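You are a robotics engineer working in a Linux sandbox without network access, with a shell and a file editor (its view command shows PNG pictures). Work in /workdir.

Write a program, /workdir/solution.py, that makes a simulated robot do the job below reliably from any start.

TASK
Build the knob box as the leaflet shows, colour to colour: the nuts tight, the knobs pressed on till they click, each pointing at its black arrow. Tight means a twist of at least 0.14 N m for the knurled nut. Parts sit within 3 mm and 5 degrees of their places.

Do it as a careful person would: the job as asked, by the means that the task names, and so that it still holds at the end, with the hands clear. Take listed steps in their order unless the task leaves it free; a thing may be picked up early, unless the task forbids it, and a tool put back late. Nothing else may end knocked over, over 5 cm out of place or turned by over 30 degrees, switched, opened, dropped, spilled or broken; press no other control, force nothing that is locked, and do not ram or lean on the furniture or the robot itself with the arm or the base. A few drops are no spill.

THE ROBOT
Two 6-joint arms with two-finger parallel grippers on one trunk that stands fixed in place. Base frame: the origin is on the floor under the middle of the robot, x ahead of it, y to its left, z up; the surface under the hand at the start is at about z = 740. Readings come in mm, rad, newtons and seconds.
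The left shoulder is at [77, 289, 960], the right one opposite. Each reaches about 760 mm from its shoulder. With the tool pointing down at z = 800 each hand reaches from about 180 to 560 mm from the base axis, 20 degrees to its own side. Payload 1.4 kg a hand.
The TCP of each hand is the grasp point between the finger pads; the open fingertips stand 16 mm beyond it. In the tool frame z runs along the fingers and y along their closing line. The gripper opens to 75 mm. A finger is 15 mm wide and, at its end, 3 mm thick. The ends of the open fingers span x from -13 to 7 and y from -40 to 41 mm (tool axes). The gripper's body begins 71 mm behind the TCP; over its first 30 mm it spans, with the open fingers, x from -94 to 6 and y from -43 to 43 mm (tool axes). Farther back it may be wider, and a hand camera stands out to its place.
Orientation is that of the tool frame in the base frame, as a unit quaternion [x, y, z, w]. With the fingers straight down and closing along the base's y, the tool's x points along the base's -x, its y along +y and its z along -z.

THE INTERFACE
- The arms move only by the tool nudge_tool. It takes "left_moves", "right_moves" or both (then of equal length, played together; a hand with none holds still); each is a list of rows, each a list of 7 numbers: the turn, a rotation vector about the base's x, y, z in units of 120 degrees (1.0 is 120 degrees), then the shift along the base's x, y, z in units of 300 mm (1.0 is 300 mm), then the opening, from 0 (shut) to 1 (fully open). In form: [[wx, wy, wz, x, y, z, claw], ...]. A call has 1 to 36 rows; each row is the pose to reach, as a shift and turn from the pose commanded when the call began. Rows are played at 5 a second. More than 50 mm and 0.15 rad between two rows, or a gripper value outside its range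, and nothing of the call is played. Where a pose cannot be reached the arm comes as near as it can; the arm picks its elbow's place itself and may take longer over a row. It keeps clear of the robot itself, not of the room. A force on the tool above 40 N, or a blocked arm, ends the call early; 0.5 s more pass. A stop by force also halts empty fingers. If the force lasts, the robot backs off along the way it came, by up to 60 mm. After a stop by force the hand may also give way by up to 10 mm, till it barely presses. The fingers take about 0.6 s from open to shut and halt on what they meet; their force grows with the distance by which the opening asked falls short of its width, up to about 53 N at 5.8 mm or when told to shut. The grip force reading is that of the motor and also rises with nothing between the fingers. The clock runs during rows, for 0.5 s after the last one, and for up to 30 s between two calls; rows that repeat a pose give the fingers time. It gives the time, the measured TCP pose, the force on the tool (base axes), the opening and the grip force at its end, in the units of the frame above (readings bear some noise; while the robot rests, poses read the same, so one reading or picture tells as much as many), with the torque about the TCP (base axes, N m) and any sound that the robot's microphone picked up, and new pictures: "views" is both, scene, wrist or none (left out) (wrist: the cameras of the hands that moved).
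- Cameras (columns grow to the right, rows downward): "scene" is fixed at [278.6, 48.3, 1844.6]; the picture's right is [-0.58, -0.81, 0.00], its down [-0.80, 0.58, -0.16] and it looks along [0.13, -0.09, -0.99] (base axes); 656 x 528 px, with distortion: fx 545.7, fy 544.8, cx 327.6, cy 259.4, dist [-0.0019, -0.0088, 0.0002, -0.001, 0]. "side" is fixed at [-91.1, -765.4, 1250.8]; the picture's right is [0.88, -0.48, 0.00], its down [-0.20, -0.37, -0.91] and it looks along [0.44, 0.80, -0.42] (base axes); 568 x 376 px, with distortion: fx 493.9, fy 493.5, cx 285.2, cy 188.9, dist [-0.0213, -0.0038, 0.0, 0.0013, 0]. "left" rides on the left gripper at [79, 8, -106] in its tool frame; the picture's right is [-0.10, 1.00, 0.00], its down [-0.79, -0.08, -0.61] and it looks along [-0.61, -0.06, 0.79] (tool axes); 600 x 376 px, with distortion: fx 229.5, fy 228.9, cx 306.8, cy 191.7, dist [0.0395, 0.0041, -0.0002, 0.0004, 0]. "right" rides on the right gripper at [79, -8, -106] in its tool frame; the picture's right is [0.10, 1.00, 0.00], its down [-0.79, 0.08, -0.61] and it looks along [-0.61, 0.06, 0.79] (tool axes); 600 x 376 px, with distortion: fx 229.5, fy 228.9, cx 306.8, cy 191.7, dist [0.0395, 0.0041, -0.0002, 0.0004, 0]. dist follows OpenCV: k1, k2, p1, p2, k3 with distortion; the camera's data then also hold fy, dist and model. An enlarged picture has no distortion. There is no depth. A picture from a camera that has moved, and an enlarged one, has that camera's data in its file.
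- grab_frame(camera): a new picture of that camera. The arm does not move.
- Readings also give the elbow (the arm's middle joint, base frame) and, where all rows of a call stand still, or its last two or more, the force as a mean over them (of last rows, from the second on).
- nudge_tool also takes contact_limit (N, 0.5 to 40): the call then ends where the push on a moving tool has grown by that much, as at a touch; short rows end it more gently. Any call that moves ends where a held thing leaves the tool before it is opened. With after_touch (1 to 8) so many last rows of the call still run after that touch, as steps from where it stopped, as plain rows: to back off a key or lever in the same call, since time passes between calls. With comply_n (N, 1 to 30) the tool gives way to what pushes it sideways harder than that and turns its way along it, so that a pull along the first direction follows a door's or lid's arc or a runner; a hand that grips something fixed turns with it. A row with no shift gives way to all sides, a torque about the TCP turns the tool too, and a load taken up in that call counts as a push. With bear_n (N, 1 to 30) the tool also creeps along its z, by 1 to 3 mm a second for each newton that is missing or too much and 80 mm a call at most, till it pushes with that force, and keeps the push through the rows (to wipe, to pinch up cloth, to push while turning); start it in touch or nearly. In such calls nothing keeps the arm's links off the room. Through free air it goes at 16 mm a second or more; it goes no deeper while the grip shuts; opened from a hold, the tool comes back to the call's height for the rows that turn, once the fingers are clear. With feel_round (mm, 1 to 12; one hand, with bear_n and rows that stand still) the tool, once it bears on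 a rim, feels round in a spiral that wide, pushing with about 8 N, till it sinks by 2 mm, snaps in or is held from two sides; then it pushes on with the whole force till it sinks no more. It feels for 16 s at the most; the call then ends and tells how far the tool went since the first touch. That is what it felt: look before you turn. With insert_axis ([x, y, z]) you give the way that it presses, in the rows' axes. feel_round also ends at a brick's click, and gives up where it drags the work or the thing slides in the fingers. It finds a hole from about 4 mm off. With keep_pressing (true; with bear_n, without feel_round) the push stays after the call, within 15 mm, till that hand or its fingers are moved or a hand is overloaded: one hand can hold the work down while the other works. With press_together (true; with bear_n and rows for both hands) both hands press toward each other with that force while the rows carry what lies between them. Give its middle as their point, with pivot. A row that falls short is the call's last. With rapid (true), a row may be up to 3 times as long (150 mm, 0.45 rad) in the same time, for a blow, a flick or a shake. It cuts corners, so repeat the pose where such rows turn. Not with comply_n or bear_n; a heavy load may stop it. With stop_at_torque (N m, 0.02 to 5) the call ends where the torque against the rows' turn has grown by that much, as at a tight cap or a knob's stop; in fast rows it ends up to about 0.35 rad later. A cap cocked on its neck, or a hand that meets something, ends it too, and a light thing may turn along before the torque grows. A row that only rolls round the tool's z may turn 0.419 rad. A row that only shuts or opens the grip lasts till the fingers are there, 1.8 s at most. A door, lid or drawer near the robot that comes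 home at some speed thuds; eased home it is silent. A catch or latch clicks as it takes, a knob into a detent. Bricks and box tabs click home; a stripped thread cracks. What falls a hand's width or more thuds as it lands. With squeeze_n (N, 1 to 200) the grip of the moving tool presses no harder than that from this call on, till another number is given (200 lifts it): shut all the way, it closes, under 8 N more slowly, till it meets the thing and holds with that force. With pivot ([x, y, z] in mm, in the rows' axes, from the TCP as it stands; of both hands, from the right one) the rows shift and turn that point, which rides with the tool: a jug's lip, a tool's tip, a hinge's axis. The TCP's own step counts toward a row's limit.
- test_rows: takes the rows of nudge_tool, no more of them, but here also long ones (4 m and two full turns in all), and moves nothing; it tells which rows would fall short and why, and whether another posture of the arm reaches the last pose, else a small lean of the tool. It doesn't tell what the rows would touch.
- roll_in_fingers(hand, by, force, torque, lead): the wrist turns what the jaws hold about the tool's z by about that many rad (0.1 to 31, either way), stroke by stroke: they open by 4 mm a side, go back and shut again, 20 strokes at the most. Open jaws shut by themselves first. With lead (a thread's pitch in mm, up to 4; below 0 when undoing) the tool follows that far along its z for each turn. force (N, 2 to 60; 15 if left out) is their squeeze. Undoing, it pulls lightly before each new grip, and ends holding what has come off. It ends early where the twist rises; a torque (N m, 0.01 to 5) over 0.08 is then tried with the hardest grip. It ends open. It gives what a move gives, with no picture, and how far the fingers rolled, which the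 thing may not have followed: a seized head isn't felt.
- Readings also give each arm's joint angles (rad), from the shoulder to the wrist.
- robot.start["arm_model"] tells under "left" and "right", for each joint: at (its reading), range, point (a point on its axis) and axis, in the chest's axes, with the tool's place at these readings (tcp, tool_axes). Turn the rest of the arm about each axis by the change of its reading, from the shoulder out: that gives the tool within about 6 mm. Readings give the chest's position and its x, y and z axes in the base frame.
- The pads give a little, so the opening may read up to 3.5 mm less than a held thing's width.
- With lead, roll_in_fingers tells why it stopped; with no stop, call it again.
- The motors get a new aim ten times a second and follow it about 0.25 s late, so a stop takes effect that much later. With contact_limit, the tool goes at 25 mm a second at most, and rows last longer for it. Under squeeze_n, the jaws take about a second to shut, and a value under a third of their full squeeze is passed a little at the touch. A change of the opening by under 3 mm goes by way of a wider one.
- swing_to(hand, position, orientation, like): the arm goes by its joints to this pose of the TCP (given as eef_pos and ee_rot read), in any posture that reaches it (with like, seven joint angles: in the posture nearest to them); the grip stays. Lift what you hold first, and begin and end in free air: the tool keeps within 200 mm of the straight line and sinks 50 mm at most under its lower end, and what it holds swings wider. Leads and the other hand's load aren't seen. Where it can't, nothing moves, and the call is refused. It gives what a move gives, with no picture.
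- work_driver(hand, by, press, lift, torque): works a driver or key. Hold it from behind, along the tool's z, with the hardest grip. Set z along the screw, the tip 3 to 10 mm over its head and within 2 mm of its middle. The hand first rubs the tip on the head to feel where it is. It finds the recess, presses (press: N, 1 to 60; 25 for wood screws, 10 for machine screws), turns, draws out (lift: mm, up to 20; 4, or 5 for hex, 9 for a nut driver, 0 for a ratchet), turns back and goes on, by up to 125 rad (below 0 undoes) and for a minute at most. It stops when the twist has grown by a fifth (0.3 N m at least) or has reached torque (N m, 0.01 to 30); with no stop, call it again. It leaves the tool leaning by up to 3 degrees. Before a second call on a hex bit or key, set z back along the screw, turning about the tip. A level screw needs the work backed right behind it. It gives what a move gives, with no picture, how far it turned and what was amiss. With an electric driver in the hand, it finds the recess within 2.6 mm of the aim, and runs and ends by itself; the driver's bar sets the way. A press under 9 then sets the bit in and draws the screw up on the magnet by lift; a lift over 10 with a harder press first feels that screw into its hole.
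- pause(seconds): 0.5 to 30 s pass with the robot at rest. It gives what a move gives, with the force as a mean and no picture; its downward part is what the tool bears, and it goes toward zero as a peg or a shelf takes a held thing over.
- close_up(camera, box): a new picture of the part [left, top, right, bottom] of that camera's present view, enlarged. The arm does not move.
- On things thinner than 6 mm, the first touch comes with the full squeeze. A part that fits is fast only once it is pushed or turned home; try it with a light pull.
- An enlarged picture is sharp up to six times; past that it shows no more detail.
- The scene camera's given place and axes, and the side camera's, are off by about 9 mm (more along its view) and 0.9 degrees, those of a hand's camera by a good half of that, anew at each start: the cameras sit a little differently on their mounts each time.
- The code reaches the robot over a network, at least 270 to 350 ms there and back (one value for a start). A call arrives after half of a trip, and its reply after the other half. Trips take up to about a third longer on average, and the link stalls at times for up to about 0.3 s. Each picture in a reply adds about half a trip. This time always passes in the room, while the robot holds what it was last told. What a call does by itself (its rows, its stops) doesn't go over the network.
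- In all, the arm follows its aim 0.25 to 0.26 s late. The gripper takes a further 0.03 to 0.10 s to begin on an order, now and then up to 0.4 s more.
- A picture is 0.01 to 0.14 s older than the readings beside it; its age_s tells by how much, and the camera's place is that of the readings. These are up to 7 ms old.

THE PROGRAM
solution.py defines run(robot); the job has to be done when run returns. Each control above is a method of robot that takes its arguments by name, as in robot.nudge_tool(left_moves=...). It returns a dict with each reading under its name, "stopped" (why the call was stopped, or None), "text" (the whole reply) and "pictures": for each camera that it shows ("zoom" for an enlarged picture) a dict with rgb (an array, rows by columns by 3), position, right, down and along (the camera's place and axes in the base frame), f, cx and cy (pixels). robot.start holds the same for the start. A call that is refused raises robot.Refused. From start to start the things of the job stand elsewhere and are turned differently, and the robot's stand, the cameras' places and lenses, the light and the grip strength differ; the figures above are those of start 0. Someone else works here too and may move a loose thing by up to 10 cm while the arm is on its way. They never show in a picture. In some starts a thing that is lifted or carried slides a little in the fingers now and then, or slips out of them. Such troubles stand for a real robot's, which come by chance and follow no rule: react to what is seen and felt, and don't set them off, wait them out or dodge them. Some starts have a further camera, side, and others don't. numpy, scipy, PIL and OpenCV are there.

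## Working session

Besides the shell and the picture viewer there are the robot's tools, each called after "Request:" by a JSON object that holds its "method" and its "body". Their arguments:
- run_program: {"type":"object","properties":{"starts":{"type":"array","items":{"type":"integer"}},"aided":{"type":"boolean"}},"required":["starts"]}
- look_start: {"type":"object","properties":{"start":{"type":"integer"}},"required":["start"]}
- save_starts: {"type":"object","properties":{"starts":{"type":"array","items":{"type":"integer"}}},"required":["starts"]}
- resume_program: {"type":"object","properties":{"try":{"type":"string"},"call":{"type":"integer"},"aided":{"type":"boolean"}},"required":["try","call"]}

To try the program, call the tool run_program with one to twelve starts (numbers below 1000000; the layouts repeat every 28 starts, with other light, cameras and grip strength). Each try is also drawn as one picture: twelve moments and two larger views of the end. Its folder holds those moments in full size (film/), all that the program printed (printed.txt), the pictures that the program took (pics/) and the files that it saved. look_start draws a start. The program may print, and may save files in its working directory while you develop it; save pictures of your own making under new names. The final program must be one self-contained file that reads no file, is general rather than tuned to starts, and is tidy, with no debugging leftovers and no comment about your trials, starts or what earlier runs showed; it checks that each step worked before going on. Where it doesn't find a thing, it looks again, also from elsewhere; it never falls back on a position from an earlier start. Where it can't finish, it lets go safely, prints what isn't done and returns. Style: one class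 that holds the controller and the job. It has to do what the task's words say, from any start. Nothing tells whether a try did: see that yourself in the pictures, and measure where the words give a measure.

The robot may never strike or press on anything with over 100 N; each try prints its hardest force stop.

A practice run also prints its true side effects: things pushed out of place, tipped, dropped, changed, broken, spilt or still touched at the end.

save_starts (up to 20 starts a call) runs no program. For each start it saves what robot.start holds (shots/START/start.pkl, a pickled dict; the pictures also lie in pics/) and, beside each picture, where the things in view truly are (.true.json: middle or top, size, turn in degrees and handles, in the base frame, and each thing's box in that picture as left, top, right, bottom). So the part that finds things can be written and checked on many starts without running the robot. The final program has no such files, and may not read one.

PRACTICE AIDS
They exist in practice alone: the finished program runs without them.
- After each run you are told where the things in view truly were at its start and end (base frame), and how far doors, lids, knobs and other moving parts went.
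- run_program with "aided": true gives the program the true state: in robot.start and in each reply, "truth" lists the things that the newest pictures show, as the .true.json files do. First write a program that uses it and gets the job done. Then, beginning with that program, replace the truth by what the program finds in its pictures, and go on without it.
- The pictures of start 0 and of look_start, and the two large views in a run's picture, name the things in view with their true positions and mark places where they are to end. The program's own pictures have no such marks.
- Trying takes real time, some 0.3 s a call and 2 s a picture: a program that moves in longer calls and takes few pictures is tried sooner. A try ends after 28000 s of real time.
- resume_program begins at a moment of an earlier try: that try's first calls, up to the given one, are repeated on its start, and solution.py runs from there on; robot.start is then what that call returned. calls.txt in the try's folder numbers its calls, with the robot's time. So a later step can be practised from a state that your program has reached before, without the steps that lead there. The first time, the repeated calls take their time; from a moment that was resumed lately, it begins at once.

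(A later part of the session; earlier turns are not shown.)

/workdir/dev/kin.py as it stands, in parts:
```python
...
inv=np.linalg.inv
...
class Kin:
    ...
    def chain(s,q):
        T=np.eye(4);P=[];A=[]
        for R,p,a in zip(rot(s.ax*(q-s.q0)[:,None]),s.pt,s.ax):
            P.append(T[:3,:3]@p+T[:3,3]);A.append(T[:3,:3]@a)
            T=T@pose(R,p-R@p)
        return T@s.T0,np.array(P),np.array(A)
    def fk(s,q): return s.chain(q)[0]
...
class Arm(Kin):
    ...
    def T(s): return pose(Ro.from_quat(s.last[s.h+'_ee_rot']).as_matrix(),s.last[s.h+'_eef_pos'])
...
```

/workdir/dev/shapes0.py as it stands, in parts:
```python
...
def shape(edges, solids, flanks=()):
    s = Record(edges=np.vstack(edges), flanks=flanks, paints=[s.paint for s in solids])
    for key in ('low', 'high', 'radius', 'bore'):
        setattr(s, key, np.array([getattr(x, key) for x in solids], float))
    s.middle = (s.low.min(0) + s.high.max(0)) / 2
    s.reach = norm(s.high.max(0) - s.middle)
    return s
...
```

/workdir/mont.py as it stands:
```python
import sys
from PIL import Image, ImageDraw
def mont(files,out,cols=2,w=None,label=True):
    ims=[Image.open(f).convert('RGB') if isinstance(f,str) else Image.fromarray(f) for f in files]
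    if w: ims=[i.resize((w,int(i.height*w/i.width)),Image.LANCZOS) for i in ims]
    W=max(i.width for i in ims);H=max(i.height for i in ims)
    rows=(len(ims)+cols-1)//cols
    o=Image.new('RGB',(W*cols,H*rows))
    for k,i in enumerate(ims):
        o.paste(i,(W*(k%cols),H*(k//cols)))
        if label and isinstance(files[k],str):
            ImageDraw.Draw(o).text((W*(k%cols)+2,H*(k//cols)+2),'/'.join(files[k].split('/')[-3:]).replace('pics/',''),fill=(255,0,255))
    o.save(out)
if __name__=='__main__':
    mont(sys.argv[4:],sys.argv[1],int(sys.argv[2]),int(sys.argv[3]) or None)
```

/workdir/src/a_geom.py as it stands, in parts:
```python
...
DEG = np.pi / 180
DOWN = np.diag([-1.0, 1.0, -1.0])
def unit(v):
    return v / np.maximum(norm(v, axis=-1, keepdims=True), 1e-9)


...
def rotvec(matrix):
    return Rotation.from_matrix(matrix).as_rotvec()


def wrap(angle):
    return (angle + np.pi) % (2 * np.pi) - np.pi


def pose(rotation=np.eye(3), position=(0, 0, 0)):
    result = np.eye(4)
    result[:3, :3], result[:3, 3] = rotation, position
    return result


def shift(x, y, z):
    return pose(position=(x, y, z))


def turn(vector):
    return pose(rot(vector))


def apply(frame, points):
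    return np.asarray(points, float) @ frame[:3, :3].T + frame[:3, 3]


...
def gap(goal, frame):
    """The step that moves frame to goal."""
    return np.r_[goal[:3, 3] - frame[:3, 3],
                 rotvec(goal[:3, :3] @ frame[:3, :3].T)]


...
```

View /workdir/tmp/a.png

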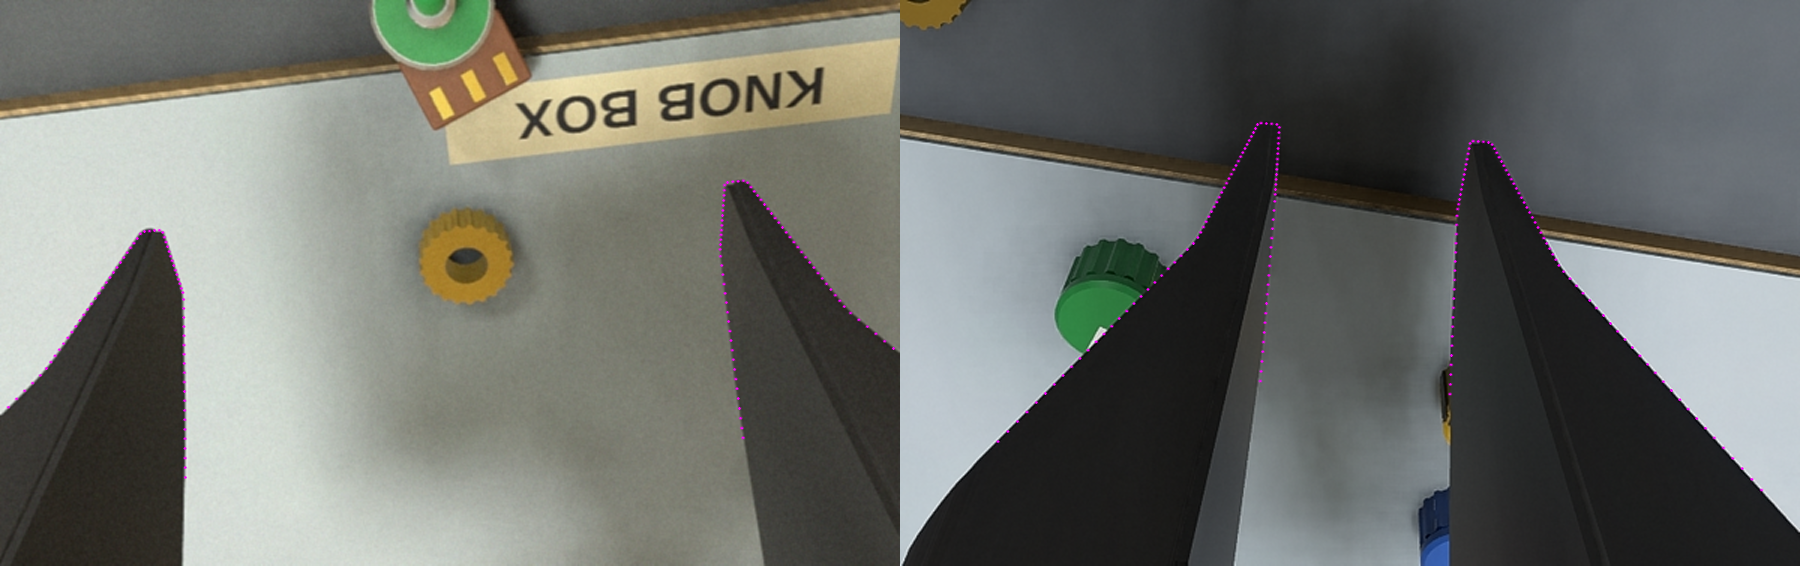

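```bash
cd /workdir; cat > src/b_shapes.py <<'E'


# ------------------------------------------------------- the kit's shapes

TABLE, BOARD_TOP, RAIL_TOP = 740.0, 749.0, 757.0
COLOURS = ('red', 'yellow', 'green', 'blue')
SEATS = {colour: (56.0 * i - 84, 3.0) for i, colour in enumerate(COLOURS)}
# Height of each kind's underside in the finished box, over the case's foot.
LEVELS = {'case': 0.0, 'pot': 9.0, 'panel': 23.3, 'nut': 26.3, 'knob': 35.0}
TIP = 14.5


def arc(x, y, z, radius, count, start=0.0, end=2 * np.pi):
    """Edge points on a level arc, as rows of position and direction."""
    a = start + (end - start) * (np.arange(count) + 0.5) / count
    return np.c_[x + radius * np.cos(a), y + radius * np.sin(a), z + 0 * a,
                 -np.sin(a), np.cos(a), 0 * a]


def lines(corners, counts):
    corners = np.array(corners, float)
    return np.vstack([np.c_[a + np.outer((np.arange(n) + 0.5) / n, b - a),
                            np.tile(unit(b - a), (n, 1))]
                      for a, b, n in zip(corners, corners[1:], counts)])


def oblong(x0, x1, y0, y1, z, nx, ny):
    return lines([(x0, y0, z), (x1, y0, z), (x1, y1, z), (x0, y1, z),
                  (x0, y0, z)], [nx, ny, nx, ny])


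def block(x0, x1, y0, y1, z0, z1, paint=''):
    return Record(low=(x0, y0, z0), high=(x1, y1, z1), radius=0, bore=0,
                  paint=paint)


def drum(radius, z0, z1, paint='', bore=0):
    return Record(low=(-radius, -radius, z0), high=(radius, radius, z1),
                  radius=radius, bore=bore, paint=paint)


def walls(x0, x1, y0, y1, z0, z1, thick, paint=''):
    return [block(x0, x1, y0, y0 + thick, z0, z1, paint),
            block(x0, x1, y1 - thick, y1, z0, z1, paint),
            block(x0, x0 + thick, y0, y1, z0, z1, paint),
            block(x1 - thick, x1, y0, y1, z0, z1, paint)]


def form_of(edges, solids, flanks=()):
    """A shape: its edges, its solids, and the outlines of its drums."""
    form = Record(edges=np.vstack(edges), flanks=flanks,
                  paints=[solid.paint for solid in solids])
    for key in ('low', 'high', 'radius', 'bore'):
        setattr(form, key, np.array([getattr(s, key) for s in solids], float))
    form.middle = (form.low.min(axis=0) + form.high.max(axis=0)) / 2
    form.reach = norm(form.high.max(axis=0) - form.middle)
    form.skin = np.vstack([
        arc(0, 0, z, s.radius, 16) if s.radius else
        oblong(s.low[0], s.high[0], s.low[1], s.high[1], z,
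               *(2 + np.subtract(s.high, s.low)[:2] // 8).astype(int))
        for s in solids for z in (s.low[2], s.high[2])])[:, :3]
    return form


def board_form():
    return form_of([oblong(-350, 350, -150, 150, 9, 100, 40)],
                   [block(-350, 350, -150, 150, 0, 9)]
                   + [block(x - 4, x + 4, -50, 26, 9, 17) for x in (-56, 56)])


def case_form():
    edges = [oblong(d - 114, 114 - d, d - 30, 30 - d, 23, 50, 12)
             for d in (0, 2.5)]
    solids = [block(-114, 114, -30, 30, 0, 9),
              *walls(-114, 114, -30, 30, 0, 23, 2.5)]
    for colour, (x, y) in SEATS.items():
        edges += [oblong(x - 15.35 + d, x + 15.35 - d, d - 21.45, 18.45 - d,
                         z, 9, 12)
                  for d, z in ((0, 15.1), (1.4, 15.1), (3.1, 13.1))]
        edges += [arc(x, y, 9, 11.65, 48), arc(x, y, 9, 3.35, 20)]
        solids += walls(x - 15.35, x + 15.35, -21.45, 18.45, 9, 15.1, 2, colour)
    return form_of(edges, solids)


def panel_form():
    edges = [oblong(-113, 113, -29, 29, z, 40, 10) for z in (0, 3)]
    solids = [block(-113, 113, -29, 29, 0, 2.9)]
    for colour, (x, y) in SEATS.items():
        edges += [arc(x, y, 3, radius, 36, -42 * DEG, 222 * DEG)
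                  for radius in (15.65, 18.35)]
        edges += [arc(x, y, 3, 4.85, 20),
                  lines([(x - 3.6, 28.4, 3), (x, 22.2, 3), (x + 3.6, 28.4, 3)],
                        [4, 4])]
        solids += [block(x + dx - wide, x + dx + wide, y + dy - 8 + wide,
                         y + dy + 8 - wide, 2, 3, colour)
                   for dx, dy, wide in ((-16.6, 0, 1.5), (16.6, 0, 1.5),
                                        (0, 16.6, 6.5))]
    return form_of(edges, solids)


def pot_form(colour):
    edges = [arc(0, 0, z, radius, count) for z, radius, count in (
        (0, 12, 40), (13.8, 12, 40), (14.9, 10.95, 64), (14.9, 4.5, 20),
        (24.6, 2.9, 16), (37.8, 2.9, 12), (40, 2, 12))]
    edges += [lines([(-11, -6, z), (-11, -21, z), (11, -21, z), (11, -6, z)],
                    [10, 14, 10]) for z in (0, 12.55)]
    edges += [lines([(x, -21, 0), (x, -21, 12.5)], [6]) for x in (-11, 11)]
    edges += [oblong(x - 1.3, x + 1.3, -20.3, -14, 12.85, 1, 3)
              for x in (-7, 0, 7)]
    solids = [drum(12, 0, 13.8), drum(10.95, 13, 14.9, colour),
              drum(4.5, 14.9, 24), drum(2.9, 24, 39, colour),
              block(-11, 11, -21, -5, 0, 12.55, 'brown')]
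    return form_of(edges, solids,
                   [(12, 1, 13, 8), (4.5, 16, 22.5, 7), (2.9, 25.5, 37, 14)])


def nut_form():
    edges = [arc(0, 0, z, radius, 48) for z in (0, 8) for radius in (10.5, 4.74)]
    return form_of(edges, [drum(10.5, 0, 8, 'brass', 4.74)],
                   [(10.45, 0.5, 7.5, 8)])


def knob_form(colour):
    edges = [arc(0, 0, z, radius, 56)
             for z, radius in ((18, 10.68), (16.6, 11.82), (0, 11.7))]
    edges.append(lines([(-1.2, 10.5, 18.1), (-1.2, 0.9, 18.1),
                        (1.2, 0.9, 18.1), (1.2, 10.5, 18.1)], [16, 3, 16]))
    return form_of(edges, [drum(11.7, 0, 16.6, colour),
                           drum(10.68, 16, 18, colour)], [(11.8, 1, 16, 14)])


def finger_outline(width, side):
    """A finger's corners in the tool frame, from its back round its tip."""
    profile = np.array([(-60, 0, -50), (-22.1, 0, -5.5), (-5.3, 0, TIP),
                        (5.9, 0, TIP), (5.9, 2.75, TIP), (5.9, 7.65, -12.6),
                        (5.9, 21, -44.5), (5.9, 26, -60)])
    return (profile + Y * (width / 2 + 0.1)) * (1, side, 1)


def fingers_form(width):
    edges = [lines(finger_outline(width, side)[1:-1], [20, 14, 6, 26, 26])
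             for side in (-1, 1)]
    return form_of(edges, [block(-1, 1, -1, 1, -1, 1)])


def hand_skin(width):
    """Points on the gripper and its camera, in the tool frame."""
    points = []
    for z in TIP - np.array([0, 3, 6, 10, 14, 19, 25, 32, 40, 50, 60]):
        back = np.interp(z, [-45, -30, TIP], [-94, -45, -5.5])
        thick = np.interp(z, [-45, -12, TIP], [21, 7.6, 2.8])
        points += product(np.linspace(back, 6, int((6 - back) / 6) + 2),
                          [s * (width / 2 + t) for s in (-1, 1)
                           for t in (0, thick)], [z])
    points += product(np.linspace(-94, 6, 8), np.linspace(-43, 43, 7), [-60])
    for x, z in ((70, -114), (90, -99), (104, -119)):
        points += [(x, y, z) for y in (-20, -7, 7, 20)]
    return np.array(points, float)


def distance_to(form, frame, points):
    """The least distance from the points to a form's solids."""
    local = apply(inv(frame), points)
    local = local[norm(local - form.middle, axis=1) < form.reach + 40, None]
    if not len(local):
        return 40.0
    out = np.maximum(np.maximum(form.low - local, local - form.high), 0)
    side = np.where(form.radius > 0,
                    np.maximum(norm(local[..., :2], axis=-1) - form.radius, 0),
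                    norm(out[..., :2], axis=-1))
    return min(np.hypot(side, out[..., 2]).min(), 40.0)


def grasp_list(kind):
    """Ways to hold a kind of part: tool poses in the part's own frame."""
    everyway = [(a, 0, 0) for a in range(0, 360, 10)]
    leans = (0, 10, 20, 27, 34, 40, 45, 50, -10, -20, -30)
    # Width, height of the fingertips, sideways tilts, (azimuth, x, y).
    families = {
        'pot': [(6, 27.5, [0], everyway)],
        'nut': [(21, 2, [0], everyway)],
        'knob': [(24, 5, [0], everyway)],
        'case': [(60, 8, [0], product((0, 180), (0, -25, 25), [0])),
                 (31, 10.5, [0], product((90, 270), (-28, 28), [0]))],
        'panel': [(58, -4.5, [0, -3, 3], product(
            (0, 180), (0, -14, 14, -42, 42, -56, 56, -70, 70), [0]))]}
    grasps = []
    for width, height, tilts, places in families[kind]:
        for (azimuth, x, y), lean, tilt in product(places, leans, tilts):
            corner = np.clip(lean / 20, -1, 1) * (3 if width < 30 else 6)
            rise = (6 - abs(corner)) * abs(np.sin(lean * DEG))
            tool = (shift(x, y, height + rise) @ turn(Z * azimuth * DEG)
                    @ turn(X * tilt * DEG) @ pose(DOWN) @ turn(-Y * lean * DEG)
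                    @ shift(-corner, 0, -TIP))
            cost = ((lean / (25 if lean > 0 else 15)) ** 2 + (x / 45) ** 2
                    + abs(tilt) / 2 + (width == 31))
            grasps.append(Record(tool=tool, width=width, lean=lean, cost=cost))
    return grasps
E
cat > src/e_kin.py <<'E'


# --------------------------------------------------------------- kinematics

JOINTS = [0, 1, 3, 4, 5, 6]


def chain_of(model, chest):
    """An arm's measures. Its links lie in one plane, as complex numbers."""
    at, limits, points, axes = (np.array(model[key], float)[JOINTS]
                                for key in ('at', 'range', 'point', 'axis'))
    tool = pose(np.array(model['tool_axes']).T, model['tcp'])
    outward, ahead = np.cross(axes[1], Z), tool[:3, 2]
    wrist = points[4] + axes[4] * (axes[4] @ (points[5] - points[4]))
    plane = outward + 1j * Z
    pitch = ahead @ plane / abs(ahead @ plane)
    hinge = unit(np.cross(axes[1], ahead)) @ tool[:3, :3]
    return Record(
        at=at, limits=limits, foot=points[0] + chest, pitch=pitch,
        links=np.diff(np.vstack([points[:4], wrist]) @ plane),
        wrist=apply(inv(tool), wrist),
        angles=np.array([np.arctan2(outward[1], outward[0]),
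                         np.arcsin(ahead @ axes[1]),
                         np.arctan2(hinge[1], hinge[0])]),
        signs=np.sign([axes[0, 2], np.cross(axes[4], ahead) @ axes[1],
                       -axes[5] @ ahead]))


def forward(chain, joints):
    """The tool's pose for joint angles; both may be stacked."""
    change = np.asarray(joints) - chain.at
    angles = chain.angles + chain.signs * change[..., [0, 4, 5]]
    heading, side, roll = np.split(angles, 3, axis=-1)
    turns = np.exp(-1j * np.cumsum(change[..., 1:4], axis=-1))
    wrist = (chain.links[0] + turns @ chain.links[1:])[..., None]
    pitch = chain.pitch * turns[..., 2:]
    outward = np.cos(heading) * X + np.sin(heading) * Y
    normal = np.cos(heading) * Y - np.sin(heading) * X
    ahead = (np.cos(side) * (pitch.real * outward + pitch.imag * Z)
             + np.sin(side) * normal)
    hinge = pitch.imag * outward - pitch.real * Z
    first = np.cos(roll) * hinge - np.sin(roll) * np.cross(ahead, hinge)
    tool = np.zeros(change.shape[:-1] + (4, 4))
    tool[..., :3, :3] = np.stack([first, np.cross(ahead, first), ahead], -1)
    tool[..., :3, 3] = (chain.foot + wrist.real * outward + wrist.imag * Z
                        - tool[..., :3, :3] @ chain.wrist)
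    tool[..., 3, 3] = 1
    return tool


def inverse(chain, tool):
    """Joint angles for tool poses, and how far these are from a limit."""
    ahead = tool[..., :3, 2]
    wrist = tool[..., :3, :3] @ chain.wrist + tool[..., :3, 3] - chain.foot
    outward = unit(wrist * (1, 1, 0))
    normal, plane = np.cross(Z, outward), outward + 1j * Z
    pitch = -np.angle((ahead * plane).sum(-1) / chain.pitch)
    shoulder, upper, fore, last = chain.links
    span = (wrist * plane).sum(-1) - shoulder - last * np.exp(-1j * pitch)
    cosine = ((abs(span) ** 2 - abs(upper) ** 2 - abs(fore) ** 2)
              / (2 * abs(upper * fore)))
    bend = np.arccos(np.clip(cosine, -1, 1))
    elbow = bend + np.angle(fore / upper)
    lift = -np.angle(span / (upper + fore * np.exp(-1j * elbow)))
    hinge = np.cross(normal, ahead)
    angles = np.stack([np.arctan2(outward[..., 1], outward[..., 0]),
                       np.arcsin(np.clip((ahead * normal).sum(-1), -1, 1)),
                       np.arctan2((hinge * tool[..., :3, 1]).sum(-1),
                                  (hinge * tool[..., :3, 0]).sum(-1))], -1)
    joints = np.empty(wrist.shape[:-1] + (6,))
    joints[..., [0, 4, 5]] = (angles - chain.angles) * chain.signs
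    joints[..., 1:4] = np.stack([lift, elbow, pitch - lift - elbow], -1)
    joints = wrap(joints + chain.at)
    margin = np.minimum(joints - chain.limits[:, 0],
                        chain.limits[:, 1] - joints).min(-1)
    return joints, np.minimum(margin, (bend - 0.2) / 1.5)


def jacobian_of(chain, joints, point):
    """How a point on the tool shifts, and the tool turns, with each joint."""
    tools = forward(chain, joints + np.vstack([np.eye(6) * 1e-5, np.zeros(6)]))
    moves = tools[:6] @ inv(tools[6])
    return np.c_[moves[:, :3, :3] @ point + moves[:, :3, 3] - point,
                 rotvec(moves[:, :3, :3])].T * 1e5
E
cat > tmp/t5.py <<'E'
for f in('dev/kin.py','src/a_geom.py','src/b_shapes.py','src/e_kin.py','dev/dbg.py'): exec(open(f).read())
st=pickle.load(open('/workdir/shots/0/start.pkl','rb'))
C={}
for h in('left','right'):
    k=Kin(st,h);c=C[h]=chain_of(st['arm_model'][h],np.array(st['chest position']))
    q=np.array([.3,1.,1.2,.5,1.1,-1.5]);print(gap(k.fk(q),forward(c,q)),inverse(c,forward(c,q)))
G=grasp_list('panel');T=np.array([g.tool for g in G]);cost=np.array([g.cost for g in G]);skin=hand_skin(75)
low=np.array([apply(t,skin[skin[:,2]<-20])[:,2].min() for t in T])
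for px,py in[(543,15),(543,165),(593,15),(593,-35),(593,65),(593,115)]:
  P=shift(px,py,757)@turn(-Z*np.pi/2)
  for cx,cy,yaw in[(280,0,-90),(280,0,90),(340,0,-90)]:
    K=shift(cx,cy,763)@turn(Z*yaw*DEG);o=[]
    for h,c in C.items():
        m=np.min([inverse(c,shift(0,0,dz)@F@T)[1] for F in(P,K) for dz in(0,50)],axis=0)
        m[low<12]=-1
        for i in np.argsort(-m+.02*cost)[:2]: 
            if m[i]>0: o.append((h[0],round(float(m[i]),2),G[i].lean,int(apply(T[i],[0,0,TIP])[0]),round(float(T[i][2,1]/DEG))))
    print(px,py,cx,yaw,o)
E
python3 tmp/t5.py
```

```text
[-0.01 -0.01  0.01  0.   -0.   -0.  ] (array([ 0.3,  1. ,  1.2,  0.5,  1.1, -1.5]), np.float64(0.5067889259331952))
[ 0.02 -0.03  0.01  0.    0.    0.  ] (array([ 0.3,  1. ,  1.2,  0.5,  1.1, -1.5]), np.float64(0.5067518665481135))
543 15 280 -90 [('l', 0.5, 45, -37, 3), ('l', 0.47, 45, -9, 3), ('r', 0.46, 45, 37, -3), ('r', 0.48, 45, 51, -3)]
543 15 280 90 [('l', 0.17, -10, -53, 0), ('l', 0.14, -10, -39, 0), ('r', 0.14, -10, 67, 0), ('r', 0.11, -10, 53, 0)]
543 15 340 -90 [('l', 0.5, 45, -37, 3), ('l', 0.51, 45, -51, 3), ('r', 0.48, 45, 51, -3), ('r', 0.5, 45, 65, -3)]
543 165 280 -90 [('l', 0.53, 40, 4, 3), ('l', 0.51, 34, -9, 3), ('r', 0.08, 45, 65, -3)]
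543 165 280 90 [('l', 0.41, 0, -56, 0), ('l', 0.39, -10, -11, 0)]
543 165 340 -90 [('l', 0.53, 40, 4, 3), ('l', 0.51, 34, -9, 3), ('r', 0.08, 45, 65, -3)]
593 15 280 -90 [('l', 0.15, 45, -65, 3), ('l', 0.13, 45, -51, 3), ('r', 0.1, 45, 65, -3), ('r', 0.06, 45, 51, -3)]
593 15 280 90 []
593 15 340 -90 [('l', 0.15, 45, -65, 3), ('l', 0.13, 45, -51, 3), ('r', 0.1, 45, 65, -3), ('r', 0.06, 45, 51, -3)]
593 -35 280 -90 [('l', 0.04, 45, -65, 3), ('r', 0.16, 45, 51, -3), ('r', 0.17, 45, 65, -3)]
593 -35 280 90 []
593 -35 340 -90 [('l', 0.04, 45, -65, 3), ('r', 0.16, 45, 51, -3), ('r', 0.17, 45, 65, -3)]
593 65 280 -90 [('l', 0.18, 45, -37, 3), ('l', 0.18, 45, -51, 3)]
593 65 280 90 [('l', 0.01, -10, -67, -3)]
593 65 340 -90 [('l', 0.18, 45, -37, 3), ('l', 0.18, 45, -51, 3)]
593 115 280 -90 [('l', 0.19, 45, -9, 3), ('l', 0.18, 45, 4, 3)]
593 115 280 90 [('l', 0.1, -20, -8, -3), ('l', 0.09, -20, 5, -3)]
593 115 340 -90 [('l', 0.19, 45, -9, 3), ('l', 0.18, 45, 4, 3)]
```

```bash
cd /workdir && ls -la . src dev tmp runs && cat src/a_geom.py src/b_shapes.py
```

```text
.:
total 48
drwxr-xr-x  9 agent agent 4096 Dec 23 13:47 .
drwxr-xr-x 22 root  root  4096 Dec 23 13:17 ..
drwxr-xr-x  2 agent agent 4096 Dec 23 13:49 dev
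-rw-r--r--  1 agent agent  780 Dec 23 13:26 mont.py
drwxr-xr-x  2 agent agent 4096 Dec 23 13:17 pics
drwxr-xr-x 15 agent agent 4096 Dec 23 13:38 runs
drwxr-xr-x 22 agent agent 4096 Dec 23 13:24 shots
-rw-r--r--  1 agent agent 6076 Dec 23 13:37 solution.py
drwxr-xr-x  2 agent agent 4096 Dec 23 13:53 src
drwxr-xr-x  3 agent agent 4096 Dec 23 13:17 start0
drwxr-xr-x  2 agent agent 4096 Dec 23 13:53 tmp

dev:
total 32
drwxr-xr-x 2 agent agent 4096 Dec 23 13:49 .
drwxr-xr-x 9 agent agent 4096 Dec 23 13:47 ..
-rw-r--r-- 1 agent agent 2828 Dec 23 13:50 dbg.py
-rw-r--r-- 1 agent agent 1490 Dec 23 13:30 e1.py
-rw-r--r-- 1 agent agent 2339 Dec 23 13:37 e2.py
-rw-r--r-- 1 agent agent 3737 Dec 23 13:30 kin.py
-rw-r--r-- 1 agent agent 4228 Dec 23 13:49 shapes0.py

runs:
total 60
drwxr-xr-x 15 agent agent 4096 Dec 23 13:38 .
drwxr-xr-x  9 agent agent 4096 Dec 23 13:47 ..
drwxr-xr-x  4 agent agent 4096 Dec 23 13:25 002_start0
drwxr-xr-x  4 agent agent 4096 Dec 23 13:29 003_start0
drwxr-xr-x  4 agent agent 4096 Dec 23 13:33 004_start11
drwxr-xr-x  4 agent agent 4096 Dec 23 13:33 004_start13
drwxr-xr-x  4 agent agent 4096 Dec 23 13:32 004_start2
drwxr-xr-x  4 agent agent 4096 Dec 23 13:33 004_start3
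drwxr-xr-x  4 agent agent 4096 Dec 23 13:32 004_start5
drwxr-xr-x  4 agent agent 4096 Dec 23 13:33 004_start8
drwxr-xr-x  4 agent agent 4096 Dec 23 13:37 005_start13
drwxr-xr-x  4 agent agent 4096 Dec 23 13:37 005_start3
drwxr-xr-x  4 agent agent 4096 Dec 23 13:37 005_start31
drwxr-xr-x  4 agent agent 4096 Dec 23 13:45 006_start13
drwxr-xr-x  4 agent agent 4096 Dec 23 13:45 006_start3

src:
total 44
drwxr-xr-x 2 agent agent 4096 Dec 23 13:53 .
drwxr-xr-x 9 agent agent 4096 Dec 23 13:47 ..
-rw-r--r-- 1 agent agent 2031 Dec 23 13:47 a_geom.py
-rw-r--r-- 1 agent agent 8824 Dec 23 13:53 b_shapes.py
-rw-r--r-- 1 agent agent 7868 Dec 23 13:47 c_fit.py
-rw-r--r-- 1 agent agent 6362 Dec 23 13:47 d_find.py
-rw-r--r-- 1 agent agent 4051 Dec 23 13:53 e_kin.py

tmp:
total 1924
drwxr-xr-x 2 agent agent   4096 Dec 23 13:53 .
drwxr-xr-x 9 agent agent   4096 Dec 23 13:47 ..
-rw-r--r-- 1 agent agent 993213 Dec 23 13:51 a.png
-rw-r--r-- 1 agent agent  42666 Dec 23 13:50 armobs.pkl
-rw-r--r-- 1 agent agent 775439 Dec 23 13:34 b.png
-rw-r--r-- 1 agent agent 103185 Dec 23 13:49 caseobs.pkl
-rw-r--r-- 1 agent agent    871 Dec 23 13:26 lay.py
-rw-r--r-- 1 agent agent    332 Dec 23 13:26 lay2.py
-rw-r--r-- 1 agent agent   1895 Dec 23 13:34 rect.py
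-rw-r--r-- 1 agent agent   1042 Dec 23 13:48 t1.py
-rw-r--r-- 1 agent agent   1964 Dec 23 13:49 t2.py
-rw-r--r-- 1 agent agent   1073 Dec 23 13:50 t3.py
-rw-r--r-- 1 agent agent   1810 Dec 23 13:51 t4.py
-rw-r--r-- 1 agent agent   1097 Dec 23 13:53 t5.py
-rw-r--r-- 1 agent agent    208 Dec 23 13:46 v.py
"""Builds the knob box: case, potentiometers, panel, nuts and knobs.

Lengths are in mm, angles in rad. A pose is a 4 x 4 matrix. Every part is
found by fitting its shape to enlarged pictures, and every step is checked
the same way before the next one begins.
"""
from itertools import product
from types import SimpleNamespace as Record

import cv2
import numpy as np
from numpy.linalg import inv, norm
from scipy.spatial.transform import Rotation

# ---------------------------------------------------------------- geometry

X, Y, Z = np.eye(3)
DEG = np.pi / 180
DOWN = np.diag([-1.0, 1.0, -1.0])


def unit(v):
    return v / np.maximum(norm(v, axis=-1, keepdims=True), 1e-9)


def rot(vector):
    return Rotation.from_rotvec(vector).as_matrix()


def rotvec(matrix):
    return Rotation.from_matrix(matrix).as_rotvec()


def wrap(angle):
    return (angle + np.pi) % (2 * np.pi) - np.pi


def pose(rotation=np.eye(3), position=(0, 0, 0)):
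    result = np.eye(4)
    result[:3, :3], result[:3, 3] = rotation, position
    return result


def shift(x, y, z):
    return pose(position=(x, y, z))


def turn(vector):
    return pose(rot(vector))


def apply(frame, points):
    return np.asarray(points, float) @ frame[:3, :3].T + frame[:3, 3]


def moved(frame, step):
    """The pose shifted by step[:3] and turned about itself by step[3:]."""
    return pose(rot(step[3:]) @ frame[:3, :3], frame[:3, 3] + step[:3])


def gap(goal, frame):
    """The step that moves frame to goal."""
    return np.r_[goal[:3, 3] - frame[:3, 3],
                 rotvec(goal[:3, :3] @ frame[:3, :3].T)]


def swing(a, b):
    """The least rotation that takes direction a to direction b."""
    axis = np.cross(a, b)
    angle = np.arctan2(norm(axis), a @ b)
    return rot(unit(axis if norm(axis) > 1e-6 else np.cross(a, a[::-1] + Y))
               * angle)


def tilt_of(frame):
    return np.arccos(np.clip(frame[2, 2], -1, 1))


def yaw_of(frame):
    level = swing(frame[:3, 2], Z) @ frame[:3, 0]
    return np.arctan2(level[1], level[0])


# ------------------------------------------------------- the kit's shapes

TABLE, BOARD_TOP, RAIL_TOP = 740.0, 749.0, 757.0
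COLOURS = ('red', 'yellow', 'green', 'blue')
SEATS = {colour: (56.0 * i - 84, 3.0) for i, colour in enumerate(COLOURS)}
# Height of each kind's underside in the finished box, over the case's foot.
LEVELS = {'case': 0.0, 'pot': 9.0, 'panel': 23.3, 'nut': 26.3, 'knob': 35.0}
TIP = 14.5


def arc(x, y, z, radius, count, start=0.0, end=2 * np.pi):
    """Edge points on a level arc, as rows of position and direction."""
    a = start + (end - start) * (np.arange(count) + 0.5) / count
    return np.c_[x + radius * np.cos(a), y + radius * np.sin(a), z + 0 * a,
                 -np.sin(a), np.cos(a), 0 * a]


def lines(corners, counts):
    corners = np.array(corners, float)
    return np.vstack([np.c_[a + np.outer((np.arange(n) + 0.5) / n, b - a),
                            np.tile(unit(b - a), (n, 1))]
                      for a, b, n in zip(corners, corners[1:], counts)])


def oblong(x0, x1, y0, y1, z, nx, ny):
    return lines([(x0, y0, z), (x1, y0, z), (x1, y1, z), (x0, y1, z),
                  (x0, y0, z)], [nx, ny, nx, ny])


def block(x0, x1, y0, y1, z0, z1, paint=''):
    return Record(low=(x0, y0, z0), high=(x1, y1, z1), radius=0, bore=0,
                  paint=paint)


def drum(radius, z0, z1, paint='', bore=0):
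    return Record(low=(-radius, -radius, z0), high=(radius, radius, z1),
                  radius=radius, bore=bore, paint=paint)


def walls(x0, x1, y0, y1, z0, z1, thick, paint=''):
    return [block(x0, x1, y0, y0 + thick, z0, z1, paint),
            block(x0, x1, y1 - thick, y1, z0, z1, paint),
            block(x0, x0 + thick, y0, y1, z0, z1, paint),
            block(x1 - thick, x1, y0, y1, z0, z1, paint)]


def form_of(edges, solids, flanks=()):
    """A shape: its edges, its solids, and the outlines of its drums."""
    form = Record(edges=np.vstack(edges), flanks=flanks,
                  paints=[solid.paint for solid in solids])
    for key in ('low', 'high', 'radius', 'bore'):
        setattr(form, key, np.array([getattr(s, key) for s in solids], float))
    form.middle = (form.low.min(axis=0) + form.high.max(axis=0)) / 2
    form.reach = norm(form.high.max(axis=0) - form.middle)
    form.skin = np.vstack([
        arc(0, 0, z, s.radius, 16) if s.radius else
        oblong(s.low[0], s.high[0], s.low[1], s.high[1], z,
               *(2 + np.subtract(s.high, s.low)[:2] // 8).astype(int))
        for s in solids for z in (s.low[2], s.high[2])])[:, :3]
    return form


def board_form():
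    return form_of([oblong(-350, 350, -150, 150, 9, 100, 40)],
                   [block(-350, 350, -150, 150, 0, 9)]
                   + [block(x - 4, x + 4, -50, 26, 9, 17) for x in (-56, 56)])


def case_form():
    edges = [oblong(d - 114, 114 - d, d - 30, 30 - d, 23, 50, 12)
             for d in (0, 2.5)]
    solids = [block(-114, 114, -30, 30, 0, 9),
              *walls(-114, 114, -30, 30, 0, 23, 2.5)]
    for colour, (x, y) in SEATS.items():
        edges += [oblong(x - 15.35 + d, x + 15.35 - d, d - 21.45, 18.45 - d,
                         z, 9, 12)
                  for d, z in ((0, 15.1), (1.4, 15.1), (3.1, 13.1))]
        edges += [arc(x, y, 9, 11.65, 48), arc(x, y, 9, 3.35, 20)]
        solids += walls(x - 15.35, x + 15.35, -21.45, 18.45, 9, 15.1, 2, colour)
    return form_of(edges, solids)


def panel_form():
    edges = [oblong(-113, 113, -29, 29, z, 40, 10) for z in (0, 3)]
    solids = [block(-113, 113, -29, 29, 0, 2.9)]
    for colour, (x, y) in SEATS.items():
        edges += [arc(x, y, 3, radius, 36, -42 * DEG, 222 * DEG)
                  for radius in (15.65, 18.35)]
        edges += [arc(x, y, 3, 4.85, 20),
                  lines([(x - 3.6, 28.4, 3), (x, 22.2, 3), (x + 3.6, 28.4, 3)],
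                        [4, 4])]
        solids += [block(x + dx - wide, x + dx + wide, y + dy - 8 + wide,
                         y + dy + 8 - wide, 2, 3, colour)
                   for dx, dy, wide in ((-16.6, 0, 1.5), (16.6, 0, 1.5),
                                        (0, 16.6, 6.5))]
    return form_of(edges, solids)


def pot_form(colour):
    edges = [arc(0, 0, z, radius, count) for z, radius, count in (
        (0, 12, 40), (13.8, 12, 40), (14.9, 10.95, 64), (14.9, 4.5, 20),
        (24.6, 2.9, 16), (37.8, 2.9, 12), (40, 2, 12))]
    edges += [lines([(-11, -6, z), (-11, -21, z), (11, -21, z), (11, -6, z)],
                    [10, 14, 10]) for z in (0, 12.55)]
    edges += [lines([(x, -21, 0), (x, -21, 12.5)], [6]) for x in (-11, 11)]
    edges += [oblong(x - 1.3, x + 1.3, -20.3, -14, 12.85, 1, 3)
              for x in (-7, 0, 7)]
    solids = [drum(12, 0, 13.8), drum(10.95, 13, 14.9, colour),
              drum(4.5, 14.9, 24), drum(2.9, 24, 39, colour),
              block(-11, 11, -21, -5, 0, 12.55, 'brown')]
    return form_of(edges, solids,
                   [(12, 1, 13, 8), (4.5, 16, 22.5, 7), (2.9, 25.5, 37, 14)])


def nut_form():
    edges = [arc(0, 0, z, radius, 48) for z in (0, 8) for radius in (10.5, 4.74)]
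    return form_of(edges, [drum(10.5, 0, 8, 'brass', 4.74)],
                   [(10.45, 0.5, 7.5, 8)])


def knob_form(colour):
    edges = [arc(0, 0, z, radius, 56)
             for z, radius in ((18, 10.68), (16.6, 11.82), (0, 11.7))]
    edges.append(lines([(-1.2, 10.5, 18.1), (-1.2, 0.9, 18.1),
                        (1.2, 0.9, 18.1), (1.2, 10.5, 18.1)], [16, 3, 16]))
    return form_of(edges, [drum(11.7, 0, 16.6, colour),
                           drum(10.68, 16, 18, colour)], [(11.8, 1, 16, 14)])


def finger_outline(width, side):
    """A finger's corners in the tool frame, from its back round its tip."""
    profile = np.array([(-60, 0, -50), (-22.1, 0, -5.5), (-5.3, 0, TIP),
                        (5.9, 0, TIP), (5.9, 2.75, TIP), (5.9, 7.65, -12.6),
                        (5.9, 21, -44.5), (5.9, 26, -60)])
    return (profile + Y * (width / 2 + 0.1)) * (1, side, 1)


def fingers_form(width):
    edges = [lines(finger_outline(width, side)[1:-1], [20, 14, 6, 26, 26])
             for side in (-1, 1)]
    return form_of(edges, [block(-1, 1, -1, 1, -1, 1)])


def hand_skin(width):
    """Points on the gripper and its camera, in the tool frame."""
    points = []
    for z in TIP - np.array([0, 3, 6, 10, 14, 19, 25, 32, 40, 50, 60]):
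        back = np.interp(z, [-45, -30, TIP], [-94, -45, -5.5])
        thick = np.interp(z, [-45, -12, TIP], [21, 7.6, 2.8])
        points += product(np.linspace(back, 6, int((6 - back) / 6) + 2),
                          [s * (width / 2 + t) for s in (-1, 1)
                           for t in (0, thick)], [z])
    points += product(np.linspace(-94, 6, 8), np.linspace(-43, 43, 7), [-60])
    for x, z in ((70, -114), (90, -99), (104, -119)):
        points += [(x, y, z) for y in (-20, -7, 7, 20)]
    return np.array(points, float)


def distance_to(form, frame, points):
    """The least distance from the points to a form's solids."""
    local = apply(inv(frame), points)
    local = local[norm(local - form.middle, axis=1) < form.reach + 40, None]
    if not len(local):
        return 40.0
    out = np.maximum(np.maximum(form.low - local, local - form.high), 0)
    side = np.where(form.radius > 0,
                    np.maximum(norm(local[..., :2], axis=-1) - form.radius, 0),
                    norm(out[..., :2], axis=-1))
    return min(np.hypot(side, out[..., 2]).min(), 40.0)


def grasp_list(kind):
    """Ways to hold a kind of part: tool poses in the part's own frame."""
    everyway = [(a, 0, 0) for a in range(0, 360, 10)]
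    leans = (0, 10, 20, 27, 34, 40, 45, 50, -10, -20, -30)
    # Width, height of the fingertips, sideways tilts, (azimuth, x, y).
    families = {
        'pot': [(6, 27.5, [0], everyway)],
        'nut': [(21, 2, [0], everyway)],
        'knob': [(24, 5, [0], everyway)],
        'case': [(60, 8, [0], product((0, 180), (0, -25, 25), [0])),
                 (31, 10.5, [0], product((90, 270), (-28, 28), [0]))],
        'panel': [(58, -4.5, [0, -3, 3], product(
            (0, 180), (0, -14, 14, -42, 42, -56, 56, -70, 70), [0]))]}
    grasps = []
    for width, height, tilts, places in families[kind]:
        for (azimuth, x, y), lean, tilt in product(places, leans, tilts):
            corner = np.clip(lean / 20, -1, 1) * (3 if width < 30 else 6)
            rise = (6 - abs(corner)) * abs(np.sin(lean * DEG))
            tool = (shift(x, y, height + rise) @ turn(Z * azimuth * DEG)
                    @ turn(X * tilt * DEG) @ pose(DOWN) @ turn(-Y * lean * DEG)
                    @ shift(-corner, 0, -TIP))
            cost = ((lean / (25 if lean > 0 else 15)) ** 2 + (x / 45) ** 2
                    + abs(tilt) / 2 + (width == 31))
            grasps.append(Record(tool=tool, width=width, lean=lean, cost=cost))
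    return grasps
```

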